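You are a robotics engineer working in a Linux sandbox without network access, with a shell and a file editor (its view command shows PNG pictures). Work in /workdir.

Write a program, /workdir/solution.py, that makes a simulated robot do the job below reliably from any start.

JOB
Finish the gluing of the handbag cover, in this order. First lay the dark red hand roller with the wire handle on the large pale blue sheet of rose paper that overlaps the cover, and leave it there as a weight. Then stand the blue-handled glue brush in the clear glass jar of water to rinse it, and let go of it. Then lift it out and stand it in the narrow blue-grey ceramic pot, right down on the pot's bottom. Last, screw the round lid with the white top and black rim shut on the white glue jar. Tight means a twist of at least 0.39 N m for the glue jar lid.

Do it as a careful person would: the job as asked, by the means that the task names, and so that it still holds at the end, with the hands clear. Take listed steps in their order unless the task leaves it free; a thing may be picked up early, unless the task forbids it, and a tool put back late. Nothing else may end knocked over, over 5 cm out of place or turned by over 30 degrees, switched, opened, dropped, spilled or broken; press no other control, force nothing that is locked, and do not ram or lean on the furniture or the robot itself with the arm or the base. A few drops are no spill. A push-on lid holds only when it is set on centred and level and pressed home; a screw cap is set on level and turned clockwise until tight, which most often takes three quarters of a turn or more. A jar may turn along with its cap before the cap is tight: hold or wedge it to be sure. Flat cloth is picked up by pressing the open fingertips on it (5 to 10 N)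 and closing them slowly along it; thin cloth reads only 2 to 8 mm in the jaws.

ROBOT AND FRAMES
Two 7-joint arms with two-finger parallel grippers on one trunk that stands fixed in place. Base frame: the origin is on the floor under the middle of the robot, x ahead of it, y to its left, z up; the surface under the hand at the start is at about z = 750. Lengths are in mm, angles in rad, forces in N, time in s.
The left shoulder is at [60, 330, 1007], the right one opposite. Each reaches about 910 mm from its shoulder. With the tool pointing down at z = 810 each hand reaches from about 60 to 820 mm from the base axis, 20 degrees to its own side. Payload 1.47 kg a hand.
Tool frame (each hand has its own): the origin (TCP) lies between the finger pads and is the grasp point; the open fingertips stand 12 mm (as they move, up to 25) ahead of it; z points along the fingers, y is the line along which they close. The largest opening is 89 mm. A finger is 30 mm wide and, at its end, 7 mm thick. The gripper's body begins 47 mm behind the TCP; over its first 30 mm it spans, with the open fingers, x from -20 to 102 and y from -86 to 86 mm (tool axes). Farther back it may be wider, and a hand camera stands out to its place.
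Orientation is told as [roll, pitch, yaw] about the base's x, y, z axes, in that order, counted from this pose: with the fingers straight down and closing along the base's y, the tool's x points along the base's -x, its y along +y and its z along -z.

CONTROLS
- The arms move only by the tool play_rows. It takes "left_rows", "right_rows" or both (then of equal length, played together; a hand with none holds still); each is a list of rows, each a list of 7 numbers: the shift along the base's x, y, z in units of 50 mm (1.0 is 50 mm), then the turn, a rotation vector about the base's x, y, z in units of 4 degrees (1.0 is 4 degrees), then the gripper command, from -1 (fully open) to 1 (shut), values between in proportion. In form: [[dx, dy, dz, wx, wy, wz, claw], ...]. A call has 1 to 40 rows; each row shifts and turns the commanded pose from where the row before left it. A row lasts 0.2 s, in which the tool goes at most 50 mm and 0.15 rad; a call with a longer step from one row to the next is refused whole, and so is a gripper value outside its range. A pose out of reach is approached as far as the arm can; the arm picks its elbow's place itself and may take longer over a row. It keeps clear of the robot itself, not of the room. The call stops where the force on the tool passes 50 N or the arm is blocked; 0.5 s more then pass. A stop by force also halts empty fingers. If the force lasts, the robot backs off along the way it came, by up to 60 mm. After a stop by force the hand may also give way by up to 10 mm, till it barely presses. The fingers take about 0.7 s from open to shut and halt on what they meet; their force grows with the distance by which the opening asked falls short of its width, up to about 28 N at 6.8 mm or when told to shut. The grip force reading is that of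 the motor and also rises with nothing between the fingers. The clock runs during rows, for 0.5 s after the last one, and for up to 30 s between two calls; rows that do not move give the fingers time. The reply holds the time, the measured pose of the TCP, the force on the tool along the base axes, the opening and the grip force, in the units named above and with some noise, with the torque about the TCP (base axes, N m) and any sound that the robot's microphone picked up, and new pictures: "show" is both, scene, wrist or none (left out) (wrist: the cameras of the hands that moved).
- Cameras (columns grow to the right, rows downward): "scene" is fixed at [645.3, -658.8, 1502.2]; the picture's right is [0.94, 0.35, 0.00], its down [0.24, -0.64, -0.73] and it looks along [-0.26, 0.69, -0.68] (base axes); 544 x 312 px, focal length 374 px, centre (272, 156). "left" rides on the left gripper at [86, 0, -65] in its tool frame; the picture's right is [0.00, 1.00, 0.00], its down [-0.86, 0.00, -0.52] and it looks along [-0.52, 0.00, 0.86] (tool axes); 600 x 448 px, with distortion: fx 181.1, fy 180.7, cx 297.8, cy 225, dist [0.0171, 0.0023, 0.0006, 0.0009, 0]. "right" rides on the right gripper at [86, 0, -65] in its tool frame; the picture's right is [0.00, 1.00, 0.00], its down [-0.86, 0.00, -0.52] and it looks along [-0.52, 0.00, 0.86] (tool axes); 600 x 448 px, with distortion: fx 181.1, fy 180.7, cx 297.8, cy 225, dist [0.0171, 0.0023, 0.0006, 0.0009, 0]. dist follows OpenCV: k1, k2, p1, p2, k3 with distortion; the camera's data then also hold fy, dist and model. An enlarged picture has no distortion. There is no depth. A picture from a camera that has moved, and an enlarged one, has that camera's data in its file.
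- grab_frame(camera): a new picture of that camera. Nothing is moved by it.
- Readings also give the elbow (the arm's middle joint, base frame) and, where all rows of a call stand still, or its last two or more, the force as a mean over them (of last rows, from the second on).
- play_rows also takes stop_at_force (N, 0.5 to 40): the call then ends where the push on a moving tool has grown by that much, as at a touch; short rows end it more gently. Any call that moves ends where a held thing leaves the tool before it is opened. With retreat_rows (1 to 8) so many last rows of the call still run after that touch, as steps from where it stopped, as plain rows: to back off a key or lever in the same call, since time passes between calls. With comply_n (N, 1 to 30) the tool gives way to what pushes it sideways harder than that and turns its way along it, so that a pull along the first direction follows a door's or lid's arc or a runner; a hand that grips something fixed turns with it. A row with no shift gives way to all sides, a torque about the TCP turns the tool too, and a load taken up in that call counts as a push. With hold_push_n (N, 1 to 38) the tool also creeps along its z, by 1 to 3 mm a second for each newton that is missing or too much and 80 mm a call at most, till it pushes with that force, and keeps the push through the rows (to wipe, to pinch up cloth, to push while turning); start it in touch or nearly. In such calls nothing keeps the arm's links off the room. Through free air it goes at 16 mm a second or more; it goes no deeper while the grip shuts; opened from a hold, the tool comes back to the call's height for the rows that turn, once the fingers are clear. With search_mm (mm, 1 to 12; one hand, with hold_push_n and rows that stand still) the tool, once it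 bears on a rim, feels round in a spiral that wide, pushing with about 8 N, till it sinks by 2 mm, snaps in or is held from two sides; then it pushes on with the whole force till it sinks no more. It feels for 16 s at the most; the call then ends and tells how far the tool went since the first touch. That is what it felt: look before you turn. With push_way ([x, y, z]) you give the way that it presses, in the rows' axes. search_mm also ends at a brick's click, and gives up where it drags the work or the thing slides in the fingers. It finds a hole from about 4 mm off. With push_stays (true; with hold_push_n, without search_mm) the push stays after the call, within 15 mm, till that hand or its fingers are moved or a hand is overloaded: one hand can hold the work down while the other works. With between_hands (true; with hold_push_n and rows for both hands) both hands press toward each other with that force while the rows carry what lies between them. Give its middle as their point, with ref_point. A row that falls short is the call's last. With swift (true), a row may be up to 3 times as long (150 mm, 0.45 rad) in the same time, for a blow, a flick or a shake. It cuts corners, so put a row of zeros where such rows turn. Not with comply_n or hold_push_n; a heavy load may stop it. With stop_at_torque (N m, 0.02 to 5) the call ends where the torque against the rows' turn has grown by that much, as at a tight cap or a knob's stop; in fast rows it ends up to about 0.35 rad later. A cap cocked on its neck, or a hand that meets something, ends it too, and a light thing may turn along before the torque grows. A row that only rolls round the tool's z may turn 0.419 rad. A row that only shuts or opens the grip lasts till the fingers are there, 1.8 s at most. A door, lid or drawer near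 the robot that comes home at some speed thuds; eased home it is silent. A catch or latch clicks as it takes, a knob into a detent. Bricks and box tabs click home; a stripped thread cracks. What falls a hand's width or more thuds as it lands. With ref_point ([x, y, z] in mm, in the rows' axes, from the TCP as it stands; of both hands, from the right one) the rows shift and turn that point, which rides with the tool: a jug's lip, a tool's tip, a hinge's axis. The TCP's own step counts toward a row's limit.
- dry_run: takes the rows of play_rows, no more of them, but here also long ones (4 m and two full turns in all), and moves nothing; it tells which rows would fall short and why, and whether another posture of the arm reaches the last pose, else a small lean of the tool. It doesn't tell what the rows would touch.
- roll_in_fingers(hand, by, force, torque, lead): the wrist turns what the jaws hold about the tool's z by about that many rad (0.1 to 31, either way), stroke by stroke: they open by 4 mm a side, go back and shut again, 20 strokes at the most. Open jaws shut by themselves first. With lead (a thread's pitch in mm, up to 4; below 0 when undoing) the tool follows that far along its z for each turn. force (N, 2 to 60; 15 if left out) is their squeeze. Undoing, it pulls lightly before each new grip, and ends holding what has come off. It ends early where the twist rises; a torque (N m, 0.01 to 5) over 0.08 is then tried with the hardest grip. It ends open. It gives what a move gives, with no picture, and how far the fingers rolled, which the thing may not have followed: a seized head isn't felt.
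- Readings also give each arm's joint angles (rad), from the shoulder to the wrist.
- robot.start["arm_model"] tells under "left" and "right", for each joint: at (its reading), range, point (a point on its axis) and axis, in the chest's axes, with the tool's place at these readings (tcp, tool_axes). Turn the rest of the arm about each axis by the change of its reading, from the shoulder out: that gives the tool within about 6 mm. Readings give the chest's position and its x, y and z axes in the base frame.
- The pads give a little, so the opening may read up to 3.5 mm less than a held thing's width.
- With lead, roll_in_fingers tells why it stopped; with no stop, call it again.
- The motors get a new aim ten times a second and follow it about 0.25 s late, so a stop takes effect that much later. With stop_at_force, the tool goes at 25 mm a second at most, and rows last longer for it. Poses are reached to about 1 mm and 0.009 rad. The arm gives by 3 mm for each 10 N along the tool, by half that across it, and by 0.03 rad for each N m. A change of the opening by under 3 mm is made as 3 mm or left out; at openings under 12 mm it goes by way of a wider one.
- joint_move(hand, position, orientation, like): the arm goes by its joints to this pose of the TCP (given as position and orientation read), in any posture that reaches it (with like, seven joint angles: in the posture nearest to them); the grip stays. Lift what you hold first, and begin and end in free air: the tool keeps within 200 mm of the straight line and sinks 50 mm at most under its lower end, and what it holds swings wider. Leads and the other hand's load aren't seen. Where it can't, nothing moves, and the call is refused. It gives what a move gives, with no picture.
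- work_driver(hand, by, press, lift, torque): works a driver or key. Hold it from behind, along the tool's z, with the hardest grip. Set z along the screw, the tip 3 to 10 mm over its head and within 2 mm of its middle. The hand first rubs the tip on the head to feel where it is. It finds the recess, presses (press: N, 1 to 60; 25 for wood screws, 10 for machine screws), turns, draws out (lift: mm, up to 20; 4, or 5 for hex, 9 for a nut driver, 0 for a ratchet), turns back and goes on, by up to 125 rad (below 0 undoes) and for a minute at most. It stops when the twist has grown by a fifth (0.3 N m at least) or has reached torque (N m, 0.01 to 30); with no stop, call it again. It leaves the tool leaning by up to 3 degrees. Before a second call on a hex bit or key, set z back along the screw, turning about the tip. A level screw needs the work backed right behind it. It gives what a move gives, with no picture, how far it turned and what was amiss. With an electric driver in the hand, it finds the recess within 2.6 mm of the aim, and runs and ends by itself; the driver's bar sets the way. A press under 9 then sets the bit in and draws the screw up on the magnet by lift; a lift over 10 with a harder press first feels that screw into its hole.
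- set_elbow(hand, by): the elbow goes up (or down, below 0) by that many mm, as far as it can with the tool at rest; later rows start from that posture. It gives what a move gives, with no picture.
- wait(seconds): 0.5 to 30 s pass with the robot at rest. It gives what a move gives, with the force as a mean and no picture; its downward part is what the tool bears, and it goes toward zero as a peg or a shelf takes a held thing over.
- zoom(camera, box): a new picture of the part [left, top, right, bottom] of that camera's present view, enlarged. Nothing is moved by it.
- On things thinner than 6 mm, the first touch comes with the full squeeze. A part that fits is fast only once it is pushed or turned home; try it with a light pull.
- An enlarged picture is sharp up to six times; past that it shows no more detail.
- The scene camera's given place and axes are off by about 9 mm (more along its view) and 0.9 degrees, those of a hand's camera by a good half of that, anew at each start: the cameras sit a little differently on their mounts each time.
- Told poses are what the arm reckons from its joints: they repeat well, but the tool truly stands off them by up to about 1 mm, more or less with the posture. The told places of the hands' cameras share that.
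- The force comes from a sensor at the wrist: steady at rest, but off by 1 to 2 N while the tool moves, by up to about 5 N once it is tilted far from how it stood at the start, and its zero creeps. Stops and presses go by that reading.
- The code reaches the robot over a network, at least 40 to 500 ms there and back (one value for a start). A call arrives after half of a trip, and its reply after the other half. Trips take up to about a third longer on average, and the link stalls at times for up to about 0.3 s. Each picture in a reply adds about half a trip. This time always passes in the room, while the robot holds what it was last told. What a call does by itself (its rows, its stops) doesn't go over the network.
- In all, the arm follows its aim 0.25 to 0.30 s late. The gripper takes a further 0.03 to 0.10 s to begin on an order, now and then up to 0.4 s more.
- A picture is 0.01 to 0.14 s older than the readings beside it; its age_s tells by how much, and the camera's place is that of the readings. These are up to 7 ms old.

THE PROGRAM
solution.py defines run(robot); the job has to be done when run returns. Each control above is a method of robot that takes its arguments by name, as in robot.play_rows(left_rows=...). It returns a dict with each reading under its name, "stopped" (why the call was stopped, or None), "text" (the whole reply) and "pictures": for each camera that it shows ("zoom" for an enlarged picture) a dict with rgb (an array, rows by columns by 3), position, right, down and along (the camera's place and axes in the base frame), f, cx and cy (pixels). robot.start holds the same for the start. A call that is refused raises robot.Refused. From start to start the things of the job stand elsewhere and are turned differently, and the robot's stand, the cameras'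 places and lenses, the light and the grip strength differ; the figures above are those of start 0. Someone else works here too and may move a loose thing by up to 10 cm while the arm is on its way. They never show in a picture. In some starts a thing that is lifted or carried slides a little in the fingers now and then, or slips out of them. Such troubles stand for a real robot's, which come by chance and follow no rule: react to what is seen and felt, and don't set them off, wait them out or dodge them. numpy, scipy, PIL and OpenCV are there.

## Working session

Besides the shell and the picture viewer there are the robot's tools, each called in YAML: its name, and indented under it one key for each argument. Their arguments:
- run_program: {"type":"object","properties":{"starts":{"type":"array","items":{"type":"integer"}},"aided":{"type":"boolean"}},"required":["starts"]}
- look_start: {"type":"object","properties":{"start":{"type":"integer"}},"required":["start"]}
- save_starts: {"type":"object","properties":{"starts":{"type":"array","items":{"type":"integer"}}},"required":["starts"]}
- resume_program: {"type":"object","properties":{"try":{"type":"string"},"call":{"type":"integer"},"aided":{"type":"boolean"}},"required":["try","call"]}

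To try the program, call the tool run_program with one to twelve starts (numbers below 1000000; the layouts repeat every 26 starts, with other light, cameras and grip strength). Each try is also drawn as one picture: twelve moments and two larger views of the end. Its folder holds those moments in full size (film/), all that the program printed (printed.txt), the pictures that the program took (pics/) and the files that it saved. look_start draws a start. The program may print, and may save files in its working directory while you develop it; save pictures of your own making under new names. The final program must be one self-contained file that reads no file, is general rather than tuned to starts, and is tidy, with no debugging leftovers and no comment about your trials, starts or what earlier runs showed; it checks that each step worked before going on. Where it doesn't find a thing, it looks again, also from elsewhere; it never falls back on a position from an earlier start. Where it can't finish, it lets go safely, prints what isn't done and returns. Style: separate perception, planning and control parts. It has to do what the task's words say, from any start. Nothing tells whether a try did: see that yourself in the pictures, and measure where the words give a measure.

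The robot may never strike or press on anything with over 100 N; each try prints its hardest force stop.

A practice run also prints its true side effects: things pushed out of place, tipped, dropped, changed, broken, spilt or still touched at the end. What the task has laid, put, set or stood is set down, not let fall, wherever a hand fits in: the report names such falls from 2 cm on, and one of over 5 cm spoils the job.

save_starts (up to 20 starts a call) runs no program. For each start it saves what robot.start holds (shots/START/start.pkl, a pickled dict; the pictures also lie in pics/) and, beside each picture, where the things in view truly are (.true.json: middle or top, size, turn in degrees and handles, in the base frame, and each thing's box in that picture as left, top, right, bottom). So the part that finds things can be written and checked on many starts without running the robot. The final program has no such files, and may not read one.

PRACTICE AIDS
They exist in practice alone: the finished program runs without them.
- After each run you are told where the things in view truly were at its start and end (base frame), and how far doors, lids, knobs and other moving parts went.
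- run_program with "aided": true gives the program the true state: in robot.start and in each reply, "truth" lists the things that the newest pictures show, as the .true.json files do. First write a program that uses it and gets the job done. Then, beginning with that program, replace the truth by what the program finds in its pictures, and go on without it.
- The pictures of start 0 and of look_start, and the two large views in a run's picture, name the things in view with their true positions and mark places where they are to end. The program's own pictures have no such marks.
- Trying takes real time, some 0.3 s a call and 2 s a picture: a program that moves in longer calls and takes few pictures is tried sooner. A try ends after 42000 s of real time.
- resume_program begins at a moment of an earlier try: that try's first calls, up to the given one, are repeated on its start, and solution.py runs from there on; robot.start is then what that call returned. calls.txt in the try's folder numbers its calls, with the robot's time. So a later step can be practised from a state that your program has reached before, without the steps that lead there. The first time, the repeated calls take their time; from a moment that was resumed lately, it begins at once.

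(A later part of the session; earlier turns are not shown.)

View /workdir/v/a.png

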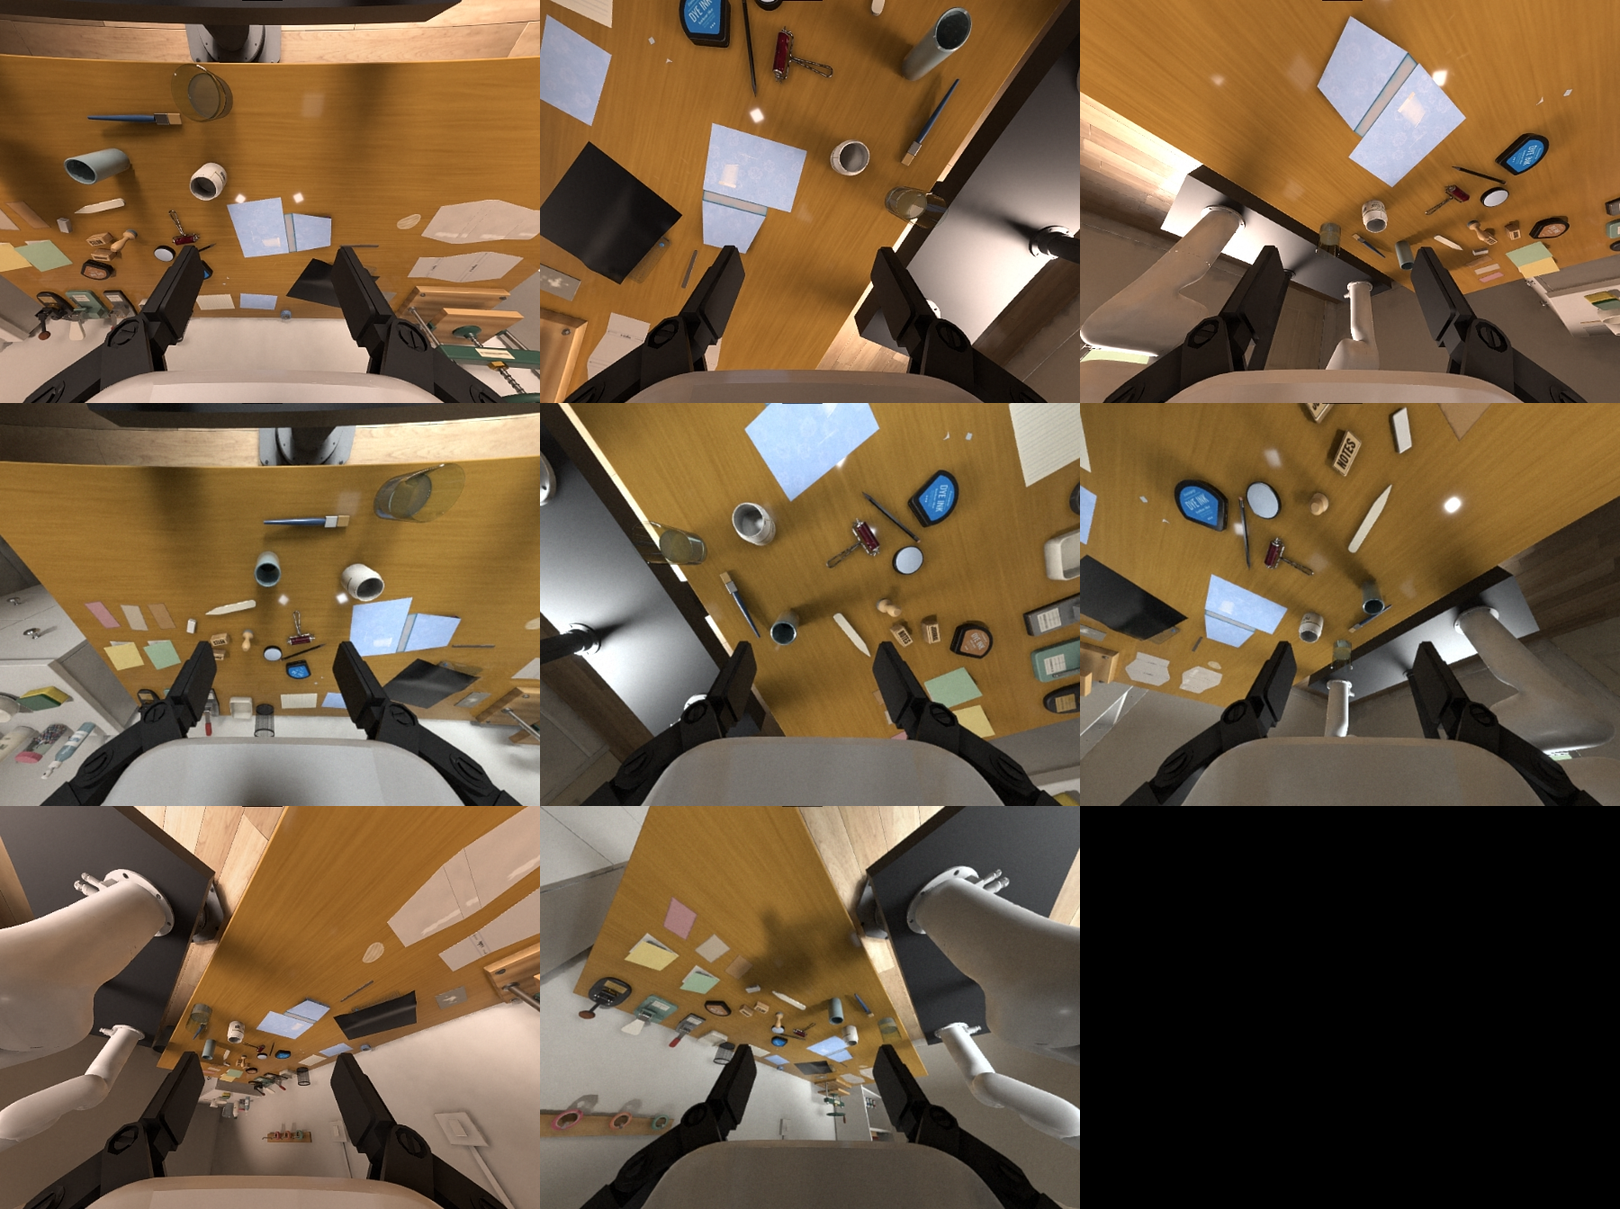

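run_program:
  starts: [0,2,3,4,5,6,7,8,9,10,11,12]
  aided: true

```text
start 0: the program ran to its end; ended at 39 s after 20 calls; force stops 0; side effects: none; picture: runs/008_start0/film.png
truly, at the start (base frame, mm): brayer middle [547.0, -90.0, 753.0], turned -78.0 degrees; rose paper middle [568.0, 147.0, 751.0], its own corners [[452.0, 203.0, 750.0], [477.0, 57.0, 750.0], [684.0, 92.0, 750.0], [659.0, 238.0, 751.0]], 100% lying open; glue brush middle [270.0, -97.0, 757.0], turned 0.0 degrees; rinse jar top [269.0, 191.0, 755.0], turned -121.0 degrees; brush pot top [287.0, -335.0, 755.0], turned -2.0 degrees; glue jar middle [394.0, -85.0, 787.0], turned -64.0 degrees; rinsing jar middle [269.0, 191.0, 797.0], turned -121.0 degrees; brush pot middle [287.0, -335.0, 792.0], turned -2.0 degrees; bone folder middle [485.0, -284.0, 753.0], turned -76.0 degrees; ink dauber middle [580.0, -240.0, 783.0], turned -90.0 degrees; handbag cover middle [591.0, 175.0, 750.0], turned -80.0 degrees; brayer roller middle [597.0, -79.0, 761.0], turned to 0.0 degrees (shut 0.0, open 360.0); rubber stamp middle [590.0, -325.0, 763.0], turned -78.0 degrees; handbag cover spine middle [580.0, 238.0, 751.0], turned to -0.4 degrees (shut 90.0, open 0.0); eraser middle [545.0, -405.0, 756.0], turned -20.0 degrees; handbag cover back panel middle [569.0, 297.0, 757.0], turned to -7.8 degrees (shut 90.0, open 0.0)
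truly, at the end (base frame, mm): brayer middle [547.0, -90.0, 753.0], turned -78.0 degrees; rose paper middle [568.0, 147.0, 751.0], its own corners [[452.0, 203.0, 750.0], [477.0, 57.0, 750.0], [684.0, 92.0, 750.0], [659.0, 238.0, 751.0]], 100% lying open; glue brush middle [270.0, -97.0, 757.0], turned 0.0 degrees; rinse jar top [269.0, 191.0, 755.0], turned -121.0 degrees; brush pot top [287.0, -335.0, 755.0], turned -2.0 degrees; glue jar middle [394.0, -85.0, 787.0], turned -64.0 degrees; brush pot middle [287.0, -335.0, 792.0], turned -2.0 degrees; card tag middle [515.0, -485.0, 750.0], turned -84.0 degrees; card tag middle [520.0, -565.0, 750.0], turned -94.0 degrees
truly, parts that move: brayer roller turns from 0 (shut) to 360 (open) degrees: 0 at the start, 0 to 0 on the way, 0 at the end; handbag cover spine turns from 90 (shut) to 0 (open) degrees: -0.4 at the start, -0.4 to -0.4 on the way, -0.4 at the end; handbag cover back panel turns from 90 (shut) to 0 (open) degrees: -7.8 at the start, -7.8 to -7.8 on the way, -7.8 at the end; handbag cover top strip turns from 90 (shut) to 0 (open) degrees: 97.9 at the start, 97.9 to 97.9 on the way, 97.9 at the end

start 2: the program ran to its end; ended at 39 s after 20 calls; force stops 0; side effects: none; picture: runs/008_start2/film.png
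truly, at the start (base frame, mm): brayer middle [547.0, -90.0, 753.0], turned -78.0 degrees; rose paper middle [568.0, 147.0, 751.0], its own corners [[452.0, 203.0, 750.0], [477.0, 57.0, 750.0], [684.0, 92.0, 750.0], [659.0, 238.0, 751.0]], 100% lying open; glue brush middle [270.0, -97.0, 757.0], turned 0.0 degrees; rinse jar top [391.0, 223.0, 755.0], turned -143.0 degrees; brush pot top [211.0, -258.0, 755.0], turned -22.0 degrees; glue jar middle [381.0, -100.0, 787.0], turned -10.0 degrees; bone folder middle [485.0, -284.0, 753.0], turned -76.0 degrees; ink dauber middle [580.0, -240.0, 783.0], turned -90.0 degrees; rinsing jar middle [391.0, 223.0, 797.0], turned -143.0 degrees; rubber stamp middle [590.0, -325.0, 763.0], turned -78.0 degrees; brush pot middle [211.0, -258.0, 792.0], turned -22.0 degrees; eraser middle [545.0, -405.0, 756.0], turned -20.0 degrees; brayer roller middle [597.0, -79.0, 761.0], turned to 0.0 degrees (shut 0.0, open 360.0); glue jar lid middle [660.0, -164.0, 756.0], turned -90.0 degrees; rubber stamp middle [655.0, -345.0, 763.0], turned -98.0 degrees; card tag middle [515.0, -485.0, 750.0], turned -84.0 degrees
truly, at the end (base frame, mm): brayer middle [547.0, -90.0, 753.0], turned -78.0 degrees; rose paper middle [568.0, 147.0, 751.0], its own corners [[452.0, 203.0, 750.0], [477.0, 57.0, 750.0], [684.0, 92.0, 750.0], [659.0, 238.0, 751.0]], 100% lying open; glue brush middle [270.0, -97.0, 757.0], turned 0.0 degrees; rinse jar top [391.0, 223.0, 755.0], turned -143.0 degrees; brush pot top [211.0, -258.0, 755.0], turned -22.0 degrees; glue jar middle [381.0, -100.0, 787.0], turned -10.0 degrees; brush pot middle [211.0, -258.0, 792.0], turned -22.0 degrees; card tag middle [515.0, -485.0, 750.0], turned -84.0 degrees;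 card tag middle [520.0, -565.0, 750.0], turned -94.0 degrees
truly, parts that move: brayer roller turns from 0 (shut) to 360 (open) degrees: 0 at the start, 0 to 0 on the way, 0 at the end; handbag cover spine turns from 90 (shut) to 0 (open) degrees: -0.4 at the start, -0.4 to -0.4 on the way, -0.4 at the end; handbag cover back panel turns from 90 (shut) to 0 (open) degrees: -7.8 at the start, -7.8 to -7.8 on the way, -7.8 at the end; handbag cover top strip turns from 90 (shut) to 0 (open) degrees: 97.9 at the start, 97.9 to 97.9 on the way, 97.9 at the end

start 3: the program ran to its end; ended at 40 s after 20 calls; force stops 0; side effects: none; picture: runs/008_start3/film.png
truly, at the start (base frame, mm): brayer middle [547.0, -90.0, 753.0], turned -78.0 degrees; rose paper middle [568.0, 147.0, 751.0], its own corners [[452.0, 203.0, 750.0], [477.0, 57.0, 750.0], [684.0, 92.0, 750.0], [659.0, 238.0, 751.0]], 100% lying open; glue brush middle [270.0, -97.0, 757.0], turned 0.0 degrees; rinse jar top [271.0, 174.0, 755.0], turned -177.0 degrees; brush pot top [340.0, -358.0, 755.0], turned -130.0 degrees; glue jar middle [351.0, 12.0, 787.0], turned -149.0 degrees; rinsing jar middle [271.0, 174.0, 797.0], turned -177.0 degrees; handbag cover middle [591.0, 175.0, 750.0], turned -80.0 degrees; bone folder middle [485.0, -284.0, 753.0], turned -76.0 degrees; ink dauber middle [580.0, -240.0, 783.0], turned -90.0 degrees; brush pot middle [340.0, -358.0, 792.0], turned -130.0 degrees; handbag cover spine middle [580.0, 238.0, 751.0], turned to -0.4 degrees (shut 90.0, open 0.0); handbag cover back panel middle [569.0, 297.0, 757.0], turned to -7.8 degrees (shut 90.0, open 0.0); brayer roller middle [597.0, -79.0, 761.0], turned to 0.0 degrees (shut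 0.0, open 360.0); rubber stamp middle [590.0, -325.0, 763.0], turned -78.0 degrees; glue jar lid middle [660.0, -164.0, 756.0], turned -90.0 degrees
truly, at the end (base frame, mm): brayer middle [547.0, -90.0, 753.0], turned -78.0 degrees; rose paper middle [568.0, 147.0, 751.0], its own corners [[452.0, 203.0, 750.0], [477.0, 57.0, 750.0], [684.0, 92.0, 750.0], [659.0, 238.0, 751.0]], 100% lying open; glue brush middle [270.0, -97.0, 757.0], turned 0.0 degrees; rinse jar top [271.0, 174.0, 755.0], turned -177.0 degrees; brush pot top [340.0, -358.0, 755.0], turned -130.0 degrees; glue jar middle [351.0, 12.0, 787.0], turned -149.0 degrees; brush pot middle [340.0, -358.0, 792.0], turned -130.0 degrees; card tag middle [515.0, -485.0, 750.0], turned -84.0 degrees; card tag middle [520.0, -565.0, 750.0], turned -94.0 degrees
truly, parts that move: handbag cover spine turns from 90 (shut) to 0 (open) degrees: -0.4 at the start, -0.4 to -0.4 on the way, -0.4 at the end; handbag cover back panel turns from 90 (shut) to 0 (open) degrees: -7.8 at the start, -7.8 to -7.8 on the way, -7.8 at the end; brayer roller turns from 0 (shut) to 360 (open) degrees: 0 at the start, 0 to 0 on the way, 0 at the end; handbag cover top strip turns from 90 (shut) to 0 (open) degrees: 97.9 at the start, 97.9 to 97.9 on the way, 97.9 at the end

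start 4: the program ran to its end; ended at 38 s after 20 calls; force stops 0; side effects: none; picture: runs/008_start4/film.png
truly, at the start (base frame, mm): brayer middle [597.0, 10.0, 753.0], turned -78.0 degrees; rose paper middle [618.0, 247.0, 751.0], its own corners [[502.0, 303.0, 750.0], [527.0, 157.0, 750.0], [734.0, 192.0, 750.0], [709.0, 338.0, 751.0]], 100% lying open; glue brush middle [320.0, 3.0, 757.0], turned 0.0 degrees; rinse jar top [380.0, 205.0, 755.0], turned -51.0 degrees; brush pot top [445.0, -350.0, 755.0], turned -29.0 degrees; glue jar middle [313.0, -166.0, 787.0], turned -110.0 degrees; rinsing jar middle [380.0, 205.0, 797.0], turned -51.0 degrees; brush pot middle [445.0, -350.0, 792.0], turned -29.0 degrees; bone folder middle [535.0, -184.0, 753.0], turned -76.0 degrees; eraser middle [595.0, -305.0, 756.0], turned -20.0 degrees; ink dauber middle [630.0, -140.0, 783.0], turned -90.0 degrees; card tag middle [565.0, -385.0, 750.0], turned -84.0 degrees; rubber stamp middle [640.0, -225.0, 763.0], turned -78.0 degrees; brayer roller middle [647.0, 21.0, 761.0], turned to 0.0 degrees (shut 0.0, open 360.0); handbag cover middle [641.0, 275.0, 750.0], turned -80.0 degrees
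truly, at the end (base frame, mm): brayer middle [597.0, 10.0, 753.0], turned -78.0 degrees; rose paper middle [618.0, 247.0, 751.0], its own corners [[502.0, 303.0, 750.0], [527.0, 157.0, 750.0], [734.0, 192.0, 750.0], [709.0, 338.0, 751.0]], 100% lying open; glue brush middle [320.0, 3.0, 757.0], turned 0.0 degrees; rinse jar top [380.0, 205.0, 755.0], turned -51.0 degrees; brush pot top [445.0, -350.0, 755.0], turned -29.0 degrees; glue jar middle [313.0, -166.0, 787.0], turned -110.0 degrees; brush pot middle [445.0, -350.0, 792.0], turned -29.0 degrees
truly, parts that move: brayer roller turns from 0 (shut) to 360 (open) degrees: 0 at the start, 0 to 0 on the way, 0 at the end; handbag cover spine turns from 90 (shut) to 0 (open) degrees: -0.4 at the start, -0.4 to -0.4 on the way, -0.4 at the end; handbag cover back panel turns from 90 (shut) to 0 (open) degrees: -7.8 at the start, -7.8 to -7.8 on the way, -7.8 at the end; green card leaf turns from 180 (shut) to 0 (open) degrees: 158 at the start, 158 to 158 on the way, 158 at the end

start 5: the program ran to its end; ended at 40 s after 20 calls; force stops 0; side effects: none; picture: runs/008_start5/film.png
truly, at the start (base frame, mm): brayer middle [597.0, 10.0, 753.0], turned -78.0 degrees; rose paper middle [618.0, 247.0, 751.0], its own corners [[502.0, 303.0, 750.0], [527.0, 157.0, 750.0], [734.0, 192.0, 750.0], [709.0, 338.0, 751.0]], 100% lying open; glue brush middle [320.0, 3.0, 757.0], turned 0.0 degrees; rinse jar top [378.0, 300.0, 755.0], turned 6.0 degrees; brush pot top [342.0, -288.0, 755.0], turned 111.0 degrees; glue jar middle [319.0, -175.0, 787.0], turned 9.0 degrees; brush pot middle [342.0, -288.0, 792.0], turned 111.0 degrees; bone folder middle [535.0, -184.0, 753.0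], turned -76.0 degrees; ink dauber middle [630.0, -140.0, 783.0], turned -90.0 degrees; eraser middle [595.0, -305.0, 756.0], turned -20.0 degrees; rinsing jar middle [378.0, 300.0, 797.0], turned 6.0 degrees; rubber stamp middle [640.0, -225.0, 763.0], turned -78.0 degrees; card tag middle [565.0, -385.0, 750.0], turned -84.0 degrees; rubber stamp middle [705.0, -245.0, 763.0], turned -98.0 degrees; card tag middle [570.0, -465.0, 750.0], turned -94.0 degrees; brayer roller middle [647.0, 21.0, 761.0], turned to 0.0 degrees (shut 0.0, open 360.0)
truly, at the end (base frame, mm): brayer middle [597.0, 10.0, 753.0], turned -78.0 degrees; rose paper middle [618.0, 247.0, 751.0], its own corners [[502.0, 303.0, 750.0], [527.0, 157.0, 750.0], [734.0, 192.0, 750.0], [709.0, 338.0, 751.0]], 100% lying open; glue brush middle [320.0, 3.0, 757.0], turned 0.0 degrees; rinse jar top [378.0, 300.0, 755.0], turned 6.0 degrees; brush pot top [342.0, -288.0, 755.0], turned 111.0 degrees; glue jar middle [319.0, -175.0, 787.0], turned 9.0 degrees; brush pot middle [342.0, -288.0, 792.0], turned 111.0 degrees; rinsing jar middle [378.0, 300.0, 797.0], turned 6.0 degrees
truly, parts that move: brayer roller turns from 0 (shut) to 360 (open) degrees: 0 at the start, 0 to 0 on the way, 0 at the end; handbag cover spine turns from 90 (shut) to 0 (open) degrees: -0.4 at the start, -0.4 to -0.4 on the way, -0.4 at the end; handbag cover back panel turns from 90 (shut) to 0 (open) degrees: -7.8 at the start, -7.8 to -7.8 on the way, -7.8 at the end; green card leaf turns from 180 (shut) to 0 (open) degrees: 158 at the start, 158 to 158 on the way, 158 at the end

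start 6: the program ran to its end; ended at 44 s after 20 calls; force stops 0; side effects: none; picture: runs/008_start6/film.png
truly, at the start (base frame, mm): brayer middle [647.0, -40.0, 753.0], turned -78.0 degrees; rose paper middle [668.0, 197.0, 751.0], its own corners [[552.0, 253.0, 750.0], [577.0, 107.0, 750.0], [784.0, 142.0, 750.0], [759.0, 288.0, 751.0]], 100% lying open; glue brush middle [370.0, -47.0, 757.0], turned 0.0 degrees; rinse jar top [375.0, 269.0, 755.0], turned 128.0 degrees; brush pot top [494.0, -360.0, 755.0], turned -95.0 degrees; glue jar middle [359.0, -245.0, 787.0], turned 144.0 degrees; brush pot middle [494.0, -360.0, 792.0], turned -95.0 degrees; rinsing jar middle [375.0, 269.0, 797.0], turned 128.0 degrees; bone folder middle [585.0, -234.0, 753.0], turned -76.0 degrees; brayer roller middle [697.0, -29.0, 761.0], turned to 0.0 degrees (shut 0.0, open 360.0); handbag cover middle [691.0, 225.0, 750.0], turned -80.0 degrees; eraser middle [645.0, -355.0, 756.0], turned -20.0 degrees; ink dauber middle [680.0, -190.0, 783.0], turned -90.0 degrees; card tag middle [615.0, -435.0, 750.0], turned -84.0 degrees; rubber stamp middle [690.0, -275.0, 763.0], turned -78.0 degrees; handbag cover spine middle [680.0, 288.0, 751.0], turned to -0.4 degrees (shut 90.0, open 0.0)
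truly, at the end (base frame, mm): brayer middle [647.0, -40.0, 753.0], turned -78.0 degrees; rose paper middle [668.0, 197.0, 751.0], its own corners [[552.0, 253.0, 750.0], [577.0, 107.0, 750.0], [784.0, 142.0, 750.0], [759.0, 288.0, 751.0]], 100% lying open; glue brush middle [370.0, -47.0, 757.0], turned 0.0 degrees; rinse jar top [375.0, 269.0, 755.0], turned 128.0 degrees; brush pot top [494.0, -360.0, 755.0], turned -95.0 degrees; glue jar middle [359.0, -245.0, 787.0], turned 144.0 degrees; rinsing jar middle [375.0, 269.0, 797.0], turned 128.0 degrees; brush pot middle [494.0, -360.0, 792.0], turned -95.0 degrees
truly, parts that move: brayer roller turns from 0 (shut) to 360 (open) degrees: 0 at the start, 0 to 0 on the way, 0 at the end; handbag cover spine turns from 90 (shut) to 0 (open) degrees: -0.4 at the start, -0.4 to -0.4 on the way, -0.4 at the end; handbag cover back panel turns from 90 (shut) to 0 (open) degrees: -7.8 at the start, -7.8 to -7.8 on the way, -7.8 at the end

start 7: the program ran to its end; ended at 40 s after 20 calls; force stops 0; side effects: none; picture: runs/008_start7/film.png
truly, at the start (base frame, mm): brayer middle [597.0, -40.0, 753.0], turned -78.0 degrees; rose paper middle [618.0, 197.0, 751.0], its own corners [[502.0, 253.0, 750.0], [527.0, 107.0, 750.0], [734.0, 142.0, 750.0], [709.0, 288.0, 751.0]], 100% lying open; glue brush middle [320.0, -47.0, 757.0], turned 0.0 degrees; rinse jar top [328.0, 144.0, 755.0], turned -124.0 degrees; brush pot top [315.0, -394.0, 755.0], turned -100.0 degrees; glue jar middle [472.0, -59.0, 787.0], turned -75.0 degrees; ink dauber middle [630.0, -190.0, 783.0], turned -90.0 degrees; bone folder middle [535.0, -234.0, 753.0], turned -76.0 degrees; rubber stamp middle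 [640.0, -275.0, 763.0], turned -78.0 degrees; eraser middle [595.0, -355.0, 756.0], turned -20.0 degrees; rinsing jar middle [328.0, 144.0, 797.0], turned -124.0 degrees; rubber stamp middle [705.0, -295.0, 763.0], turned -98.0 degrees; card tag middle [565.0, -435.0, 750.0], turned -84.0 degrees; glue jar lid middle [710.0, -114.0, 756.0], turned -90.0 degrees; brush pot middle [315.0, -394.0, 792.0], turned -100.0 degrees; ink pad lid middle [785.0, -365.0, 762.0], turned -78.0 degrees
truly, at the end (base frame, mm): brayer middle [597.0, -40.0, 753.0], turned -78.0 degrees; rose paper middle [618.0, 197.0, 751.0], its own corners [[502.0, 253.0, 750.0], [527.0, 107.0, 750.0], [734.0, 142.0, 750.0], [709.0, 288.0, 751.0]], 100% lying open; glue brush middle [320.0, -47.0, 757.0], turned 0.0 degrees; rinse jar top [328.0, 144.0, 755.0], turned -124.0 degrees; brush pot top [315.0, -394.0, 755.0], turned -100.0 degrees; glue jar middle [472.0, -59.0, 787.0], turned -75.0 degrees; brush pot middle [315.0, -394.0, 792.0], turned -100.0 degrees
truly, parts that move: green card leaf turns from 180 (shut) to 0 (open) degrees: 158 at the start, 158 to 158 on the way, 158 at the end; handbag cover spine turns from 90 (shut) to 0 (open) degrees: -0.4 at the start, -0.4 to -0.4 on the way, -0.4 at the end; handbag cover back panel turns from 90 (shut) to 0 (open) degrees: -7.8 at the start, -7.8 to -7.8 on the way, -7.8 at the end; brayer roller turns from 0 (shut) to 360 (open) degrees: 0 at the start, 0 to 0 on the way, 0 at the end; handbag cover top strip turns from 90 (shut) to 0 (open) degrees: 97.9 at the start, 97.9 to 97.9 on the way, 97.9 at the end

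start 8: the program ran to its end; ended at 41 s after 20 calls; force stops 0; side effects: none; picture: runs/008_start8/film.png
truly, at the start (base frame, mm): brayer middle [597.0, -90.0, 753.0], turned -78.0 degrees; rose paper middle [618.0, 147.0, 751.0], its own corners [[502.0, 203.0, 750.0], [527.0, 57.0, 750.0], [734.0, 92.0, 750.0], [709.0, 238.0, 751.0]], 100% lying open; glue brush middle [320.0, -97.0, 757.0], turned 0.0 degrees; rinse jar top [313.0, 122.0, 755.0], turned -159.0 degrees; brush pot top [468.0, -107.0, 755.0], turned -51.0 degrees; glue jar middle [403.0, -370.0, 787.0], turned -32.0 degrees; rinsing jar middle [313.0, 122.0, 797.0], turned -159.0 degrees; bone folder middle [535.0, -284.0, 753.0], turned -76.0 degrees; brush pot middle [468.0, -107.0, 792.0], turned -51.0 degrees; ink dauber middle [630.0, -240.0, 783.0], turned -90.0 degrees; eraser middle [595.0, -405.0, 756.0], turned -20.0 degrees; rubber stamp middle [640.0, -325.0, 763.0], turned -78.0 degrees; card tag middle [565.0, -485.0, 750.0], turned -84.0 degrees; handbag cover middle [641.0, 175.0, 750.0], turned -80.0 degrees; handbag cover spine middle [630.0, 238.0, 751.0], turned to -0.4 degrees (shut 90.0, open 0.0); handbag cover back panel middle [619.0, 297.0, 757.0], turned to -7.8 degrees (shut 90.0, open 0.0)
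truly, at the end (base frame, mm): brayer middle [597.0, -90.0, 753.0], turned -78.0 degrees; rose paper middle [618.0, 147.0, 751.0], its own corners [[502.0, 203.0, 750.0], [527.0, 57.0, 750.0], [734.0, 92.0, 750.0], [709.0, 238.0, 751.0]], 100% lying open; glue brush middle [320.0, -97.0, 757.0], turned 0.0 degrees; rinse jar top [313.0, 122.0, 755.0], turned -159.0 degrees; brush pot top [468.0, -107.0, 755.0], turned -51.0 degrees; glue jar middle [403.0, -370.0, 787.0], turned -32.0 degrees
truly, parts that move: handbag cover spine turns from 90 (shut) to 0 (open) degrees: -0.4 at the start, -0.4 to -0.4 on the way, -0.4 at the end; handbag cover back panel turns from 90 (shut) to 0 (open) degrees: -7.8 at the start, -7.8 to -7.8 on the way, -7.8 at the end; brayer roller turns from 0 (shut) to 360 (open) degrees: 0 at the start, 0 to 0 on the way, 0 at the end; handbag cover top strip turns from 90 (shut) to 0 (open) degrees: 97.9 at the start, 97.9 to 97.9 on the way, 97.9 at the end

start 9: the program ran to its end; ended at 44 s after 20 calls; force stops 0; side effects: none; picture: runs/008_start9/film.png
truly, at the start (base frame, mm): brayer middle [647.0, -40.0, 753.0], turned -78.0 degrees; rose paper middle [668.0, 197.0, 751.0], its own corners [[552.0, 253.0, 750.0], [577.0, 107.0, 750.0], [784.0, 142.0, 750.0], [759.0, 288.0, 751.0]], 100% lying open; glue brush middle [370.0, -47.0, 757.0], turned 0.0 degrees; rinse jar top [515.0, 358.0, 755.0], turned 65.0 degrees; brush pot top [506.0, -378.0, 755.0], turned 76.0 degrees; glue jar middle [502.0, -247.0, 787.0], turned -121.0 degrees; rinsing jar middle [515.0, 358.0, 797.0], turned 65.0 degrees; brush pot middle [506.0, -378.0, 792.0], turned 76.0 degrees; bone folder middle [585.0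, -234.0, 753.0], turned -76.0 degrees; handbag cover middle [691.0, 225.0, 750.0], turned -80.0 degrees; handbag cover spine middle [680.0, 288.0, 751.0], turned to -0.4 degrees (shut 90.0, open 0.0); ink dauber middle [680.0, -190.0, 783.0], turned -90.0 degrees; brayer roller middle [697.0, -29.0, 761.0], turned to 0.0 degrees (shut 0.0, open 360.0); handbag cover back panel middle [669.0, 347.0, 757.0], turned to -7.8 degrees (shut 90.0, open 0.0); rubber stamp middle [690.0, -275.0, 763.0], turned -78.0 degrees; eraser middle [645.0, -355.0, 756.0], turned -20.0 degrees
truly, at the end (base frame, mm): brayer middle [647.0, -40.0, 753.0], turned -78.0 degrees; rose paper middle [668.0, 197.0, 751.0], its own corners [[552.0, 253.0, 750.0], [577.0, 107.0, 750.0], [784.0, 142.0, 750.0], [759.0, 288.0, 751.0]], 100% lying open; glue brush middle [370.0, -47.0, 757.0], turned 0.0 degrees; rinse jar top [515.0, 358.0, 755.0], turned 65.0 degrees; brush pot top [506.0, -378.0, 755.0], turned 76.0 degrees; glue jar middle [502.0, -247.0, 787.0], turned -121.0 degrees; brush pot middle [506.0, -378.0, 792.0], turned 76.0 degrees; rinsing jar middle [515.0, 358.0, 797.0], turned 65.0 degrees
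truly, parts that move: handbag cover spine turns from 90 (shut) to 0 (open) degrees: -0.4 at the start, -0.4 to -0.4 on the way, -0.4 at the end; brayer roller turns from 0 (shut) to 360 (open) degrees: 0 at the start, 0 to 0 on the way, 0 at the end; handbag cover back panel turns from 90 (shut) to 0 (open) degrees: -7.8 at the start, -7.8 to -7.8 on the way, -7.8 at the end

start 10: the program ran to its end; ended at 43 s after 20 calls; force stops 0; side effects: none; picture: runs/008_start10/film.png
truly, at the start (base frame, mm): brayer middle [597.0, -40.0, 753.0], turned -78.0 degrees; rose paper middle [618.0, 197.0, 751.0], its own corners [[502.0, 253.0, 750.0], [527.0, 107.0, 750.0], [734.0, 142.0, 750.0], [709.0, 288.0, 751.0]], 100% lying open; glue brush middle [320.0, -47.0, 757.0], turned 0.0 degrees; rinse jar top [391.0, 120.0, 755.0], turned 161.0 degrees; brush pot top [401.0, -346.0, 755.0], turned 4.0 degrees; glue jar middle [397.0, -259.0, 787.0], turned 53.0 degrees; brush pot middle [401.0, -346.0, 792.0], turned 4.0 degrees; rinsing jar middle [391.0, 120.0, 797.0], turned 161.0 degrees; bone folder middle [535.0, -234.0, 753.0], turned -76.0 degrees; eraser middle [595.0, -355.0, 756.0], turned -20.0 degrees; ink dauber middle [630.0, -190.0, 783.0], turned -90.0 degrees; card tag middle [565.0, -435.0, 750.0], turned -84.0 degrees; rubber stamp middle [640.0, -275.0, 763.0], turned -78.0 degrees; brayer roller middle [647.0, -29.0, 761.0], turned to 0.0 degrees (shut 0.0, open 360.0)
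truly, at the end (base frame, mm): brayer middle [597.0, -40.0, 753.0], turned -78.0 degrees; rose paper middle [618.0, 197.0, 751.0], its own corners [[502.0, 253.0, 750.0], [527.0, 107.0, 750.0], [734.0, 142.0, 750.0], [709.0, 288.0, 751.0]], 100% lying open; glue brush middle [320.0, -47.0, 757.0], turned 0.0 degrees; rinse jar top [391.0, 120.0, 755.0], turned 161.0 degrees; brush pot top [401.0, -346.0, 755.0], turned 4.0 degrees; glue jar middle [397.0, -259.0, 787.0], turned 53.0 degrees; brush pot middle [401.0, -346.0, 792.0], turned 4.0 degrees
truly, parts that move: brayer roller turns from 0 (shut) to 360 (open) degrees: 0 at the start, 0 to 0 on the way, 0 at the end; handbag cover spine turns from 90 (shut) to 0 (open) degrees: -0.4 at the start, -0.4 to -0.4 on the way, -0.4 at the end; handbag cover back panel turns from 90 (shut) to 0 (open) degrees: -7.8 at the start, -7.8 to -7.8 on the way, -7.8 at the end; handbag cover top strip turns from 90 (shut) to 0 (open) degrees: 97.9 at the start, 97.9 to 97.9 on the way, 97.9 at the end

start 11: the program ran to its end; ended at 38 s after 20 calls; force stops 0; side effects: none; picture: runs/008_start11/film.png
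truly, at the start (base frame, mm): brayer middle [547.0, -90.0, 753.0], turned -78.0 degrees; rose paper middle [568.0, 147.0, 751.0], its own corners [[452.0, 203.0, 750.0], [477.0, 57.0, 750.0], [684.0, 92.0, 750.0], [659.0, 238.0, 751.0]], 100% lying open; glue brush middle [270.0, -97.0, 757.0], turned 0.0 degrees; rinse jar top [358.0, 186.0, 755.0], turned 29.0 degrees; brush pot top [382.0, -109.0, 755.0], turned 0.0 degrees; glue jar middle [249.0, -235.0, 787.0], turned -7.0 degrees; rinsing jar middle [358.0, 186.0, 797.0], turned 29.0 degrees; brush pot middle [382.0, -109.0, 792.0], turned 0.0 degrees; bone folder middle [485.0, -284.0, 753.0], turned -76.0 degrees; ink dauber middle [580.0, -240.0, 783.0], turned -90.0 degrees; rubber stamp middle [590.0, -325.0, 763.0], turned -78.0 degrees; eraser middle [545.0, -405.0, 756.0], turned -20.0 degrees; handbag cover middle [591.0, 175.0, 750.0], turned -80.0 degrees; brayer roller middle [597.0, -79.0, 761.0], turned to 0.0 degrees (shut 0.0, open 360.0); handbag cover spine middle [580.0, 238.0, 751.0], turned to -0.4 degrees (shut 90.0, open 0.0); rubber stamp middle [655.0, -345.0, 763.0], turned -98.0 degrees
truly, at the end (base frame, mm): brayer middle [547.0, -90.0, 753.0], turned -78.0 degrees; rose paper middle [568.0, 147.0, 751.0], its own corners [[452.0, 203.0, 750.0], [477.0, 57.0, 750.0], [684.0, 92.0, 750.0], [659.0, 238.0, 751.0]], 100% lying open; glue brush middle [270.0, -97.0, 757.0], turned 0.0 degrees; rinse jar top [358.0, 186.0, 755.0], turned 29.0 degrees; brush pot top [382.0, -109.0, 755.0], turned 0.0 degrees; glue jar middle [249.0, -235.0, 787.0], turned -7.0 degrees; card tag middle [515.0, -485.0, 750.0], turned -84.0 degrees; card tag middle [520.0, -565.0, 750.0], turned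 -94.0 degrees
truly, parts that move: brayer roller turns from 0 (shut) to 360 (open) degrees: 0 at the start, 0 to 0 on the way, 0 at the end; handbag cover spine turns from 90 (shut) to 0 (open) degrees: -0.4 at the start, -0.4 to -0.4 on the way, -0.4 at the end; handbag cover back panel turns from 90 (shut) to 0 (open) degrees: -7.8 at the start, -7.8 to -7.8 on the way, -7.8 at the end; handbag cover top strip turns from 90 (shut) to 0 (open) degrees: 97.9 at the start, 97.9 to 97.9 on the way, 97.9 at the end

start 12: the program ran to its end; ended at 40 s after 20 calls; force stops 0; side effects: none; picture: runs/008_start12/film.png
truly, at the start (base frame, mm): brayer middle [597.0, -40.0, 753.0], turned -78.0 degrees; rose paper middle [618.0, 197.0, 751.0], its own corners [[502.0, 253.0, 750.0], [527.0, 107.0, 750.0], [734.0, 142.0, 750.0], [709.0, 288.0, 751.0]], 100% lying open; glue brush middle [320.0, -47.0, 757.0], turned 0.0 degrees; rinse jar top [410.0, 33.0, 755.0], turned -124.0 degrees; brush pot top [318.0, -304.0, 755.0], turned -167.0 degrees; glue jar middle [421.0, -301.0, 787.0], turned -111.0 degrees; rinsing jar middle [410.0, 33.0, 797.0], turned -124.0 degrees; brush pot middle [318.0, -304.0, 792.0], turned -167.0 degrees; handbag cover middle [641.0, 225.0, 750.0], turned -80.0 degrees; brayer roller middle [647.0, -29.0, 761.0], turned to 0.0 degrees (shut 0.0, open 360.0); bone folder middle [535.0, -234.0, 753.0], turned -76.0 degrees; handbag cover spine middle [630.0, 288.0, 751.0], turned to -0.4 degrees (shut 90.0, open 0.0); handbag cover back panel middle [619.0, 347.0, 757.0], turned to -7.8 degrees (shut 90.0, open 0.0); eraser middle [595.0, -355.0, 756.0], turned -20.0 degrees; pencil middle [707.0, -15.0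, 754.0], turned -62.0 degrees; ink dauber middle [630.0, -190.0, 783.0], turned -90.0 degrees
truly, at the end (base frame, mm): brayer middle [597.0, -40.0, 753.0], turned -78.0 degrees; rose paper middle [618.0, 197.0, 751.0], its own corners [[502.0, 253.0, 750.0], [527.0, 107.0, 750.0], [734.0, 142.0, 750.0], [709.0, 288.0, 751.0]], 100% lying open; glue brush middle [320.0, -47.0, 757.0], turned 0.0 degrees; rinse jar top [410.0, 33.0, 755.0], turned -124.0 degrees; brush pot top [318.0, -304.0, 755.0], turned -167.0 degrees; glue jar middle [421.0, -301.0, 787.0], turned -111.0 degrees; brush pot middle [318.0, -304.0, 792.0], turned -167.0 degrees
truly, parts that move: brayer roller turns from 0 (shut) to 360 (open) degrees: 0 at the start, 0 to 0 on the way, 0 at the end; handbag cover spine turns from 90 (shut) to 0 (open) degrees: -0.4 at the start, -0.4 to -0.4 on the way, -0.4 at the end; handbag cover back panel turns from 90 (shut) to 0 (open) degrees: -7.8 at the start, -7.8 to -7.8 on the way, -7.8 at the end; handbag cover top strip turns from 90 (shut) to 0 (open) degrees: 97.9 at the start, 97.9 to 97.9 on the way, 97.9 at the end
```

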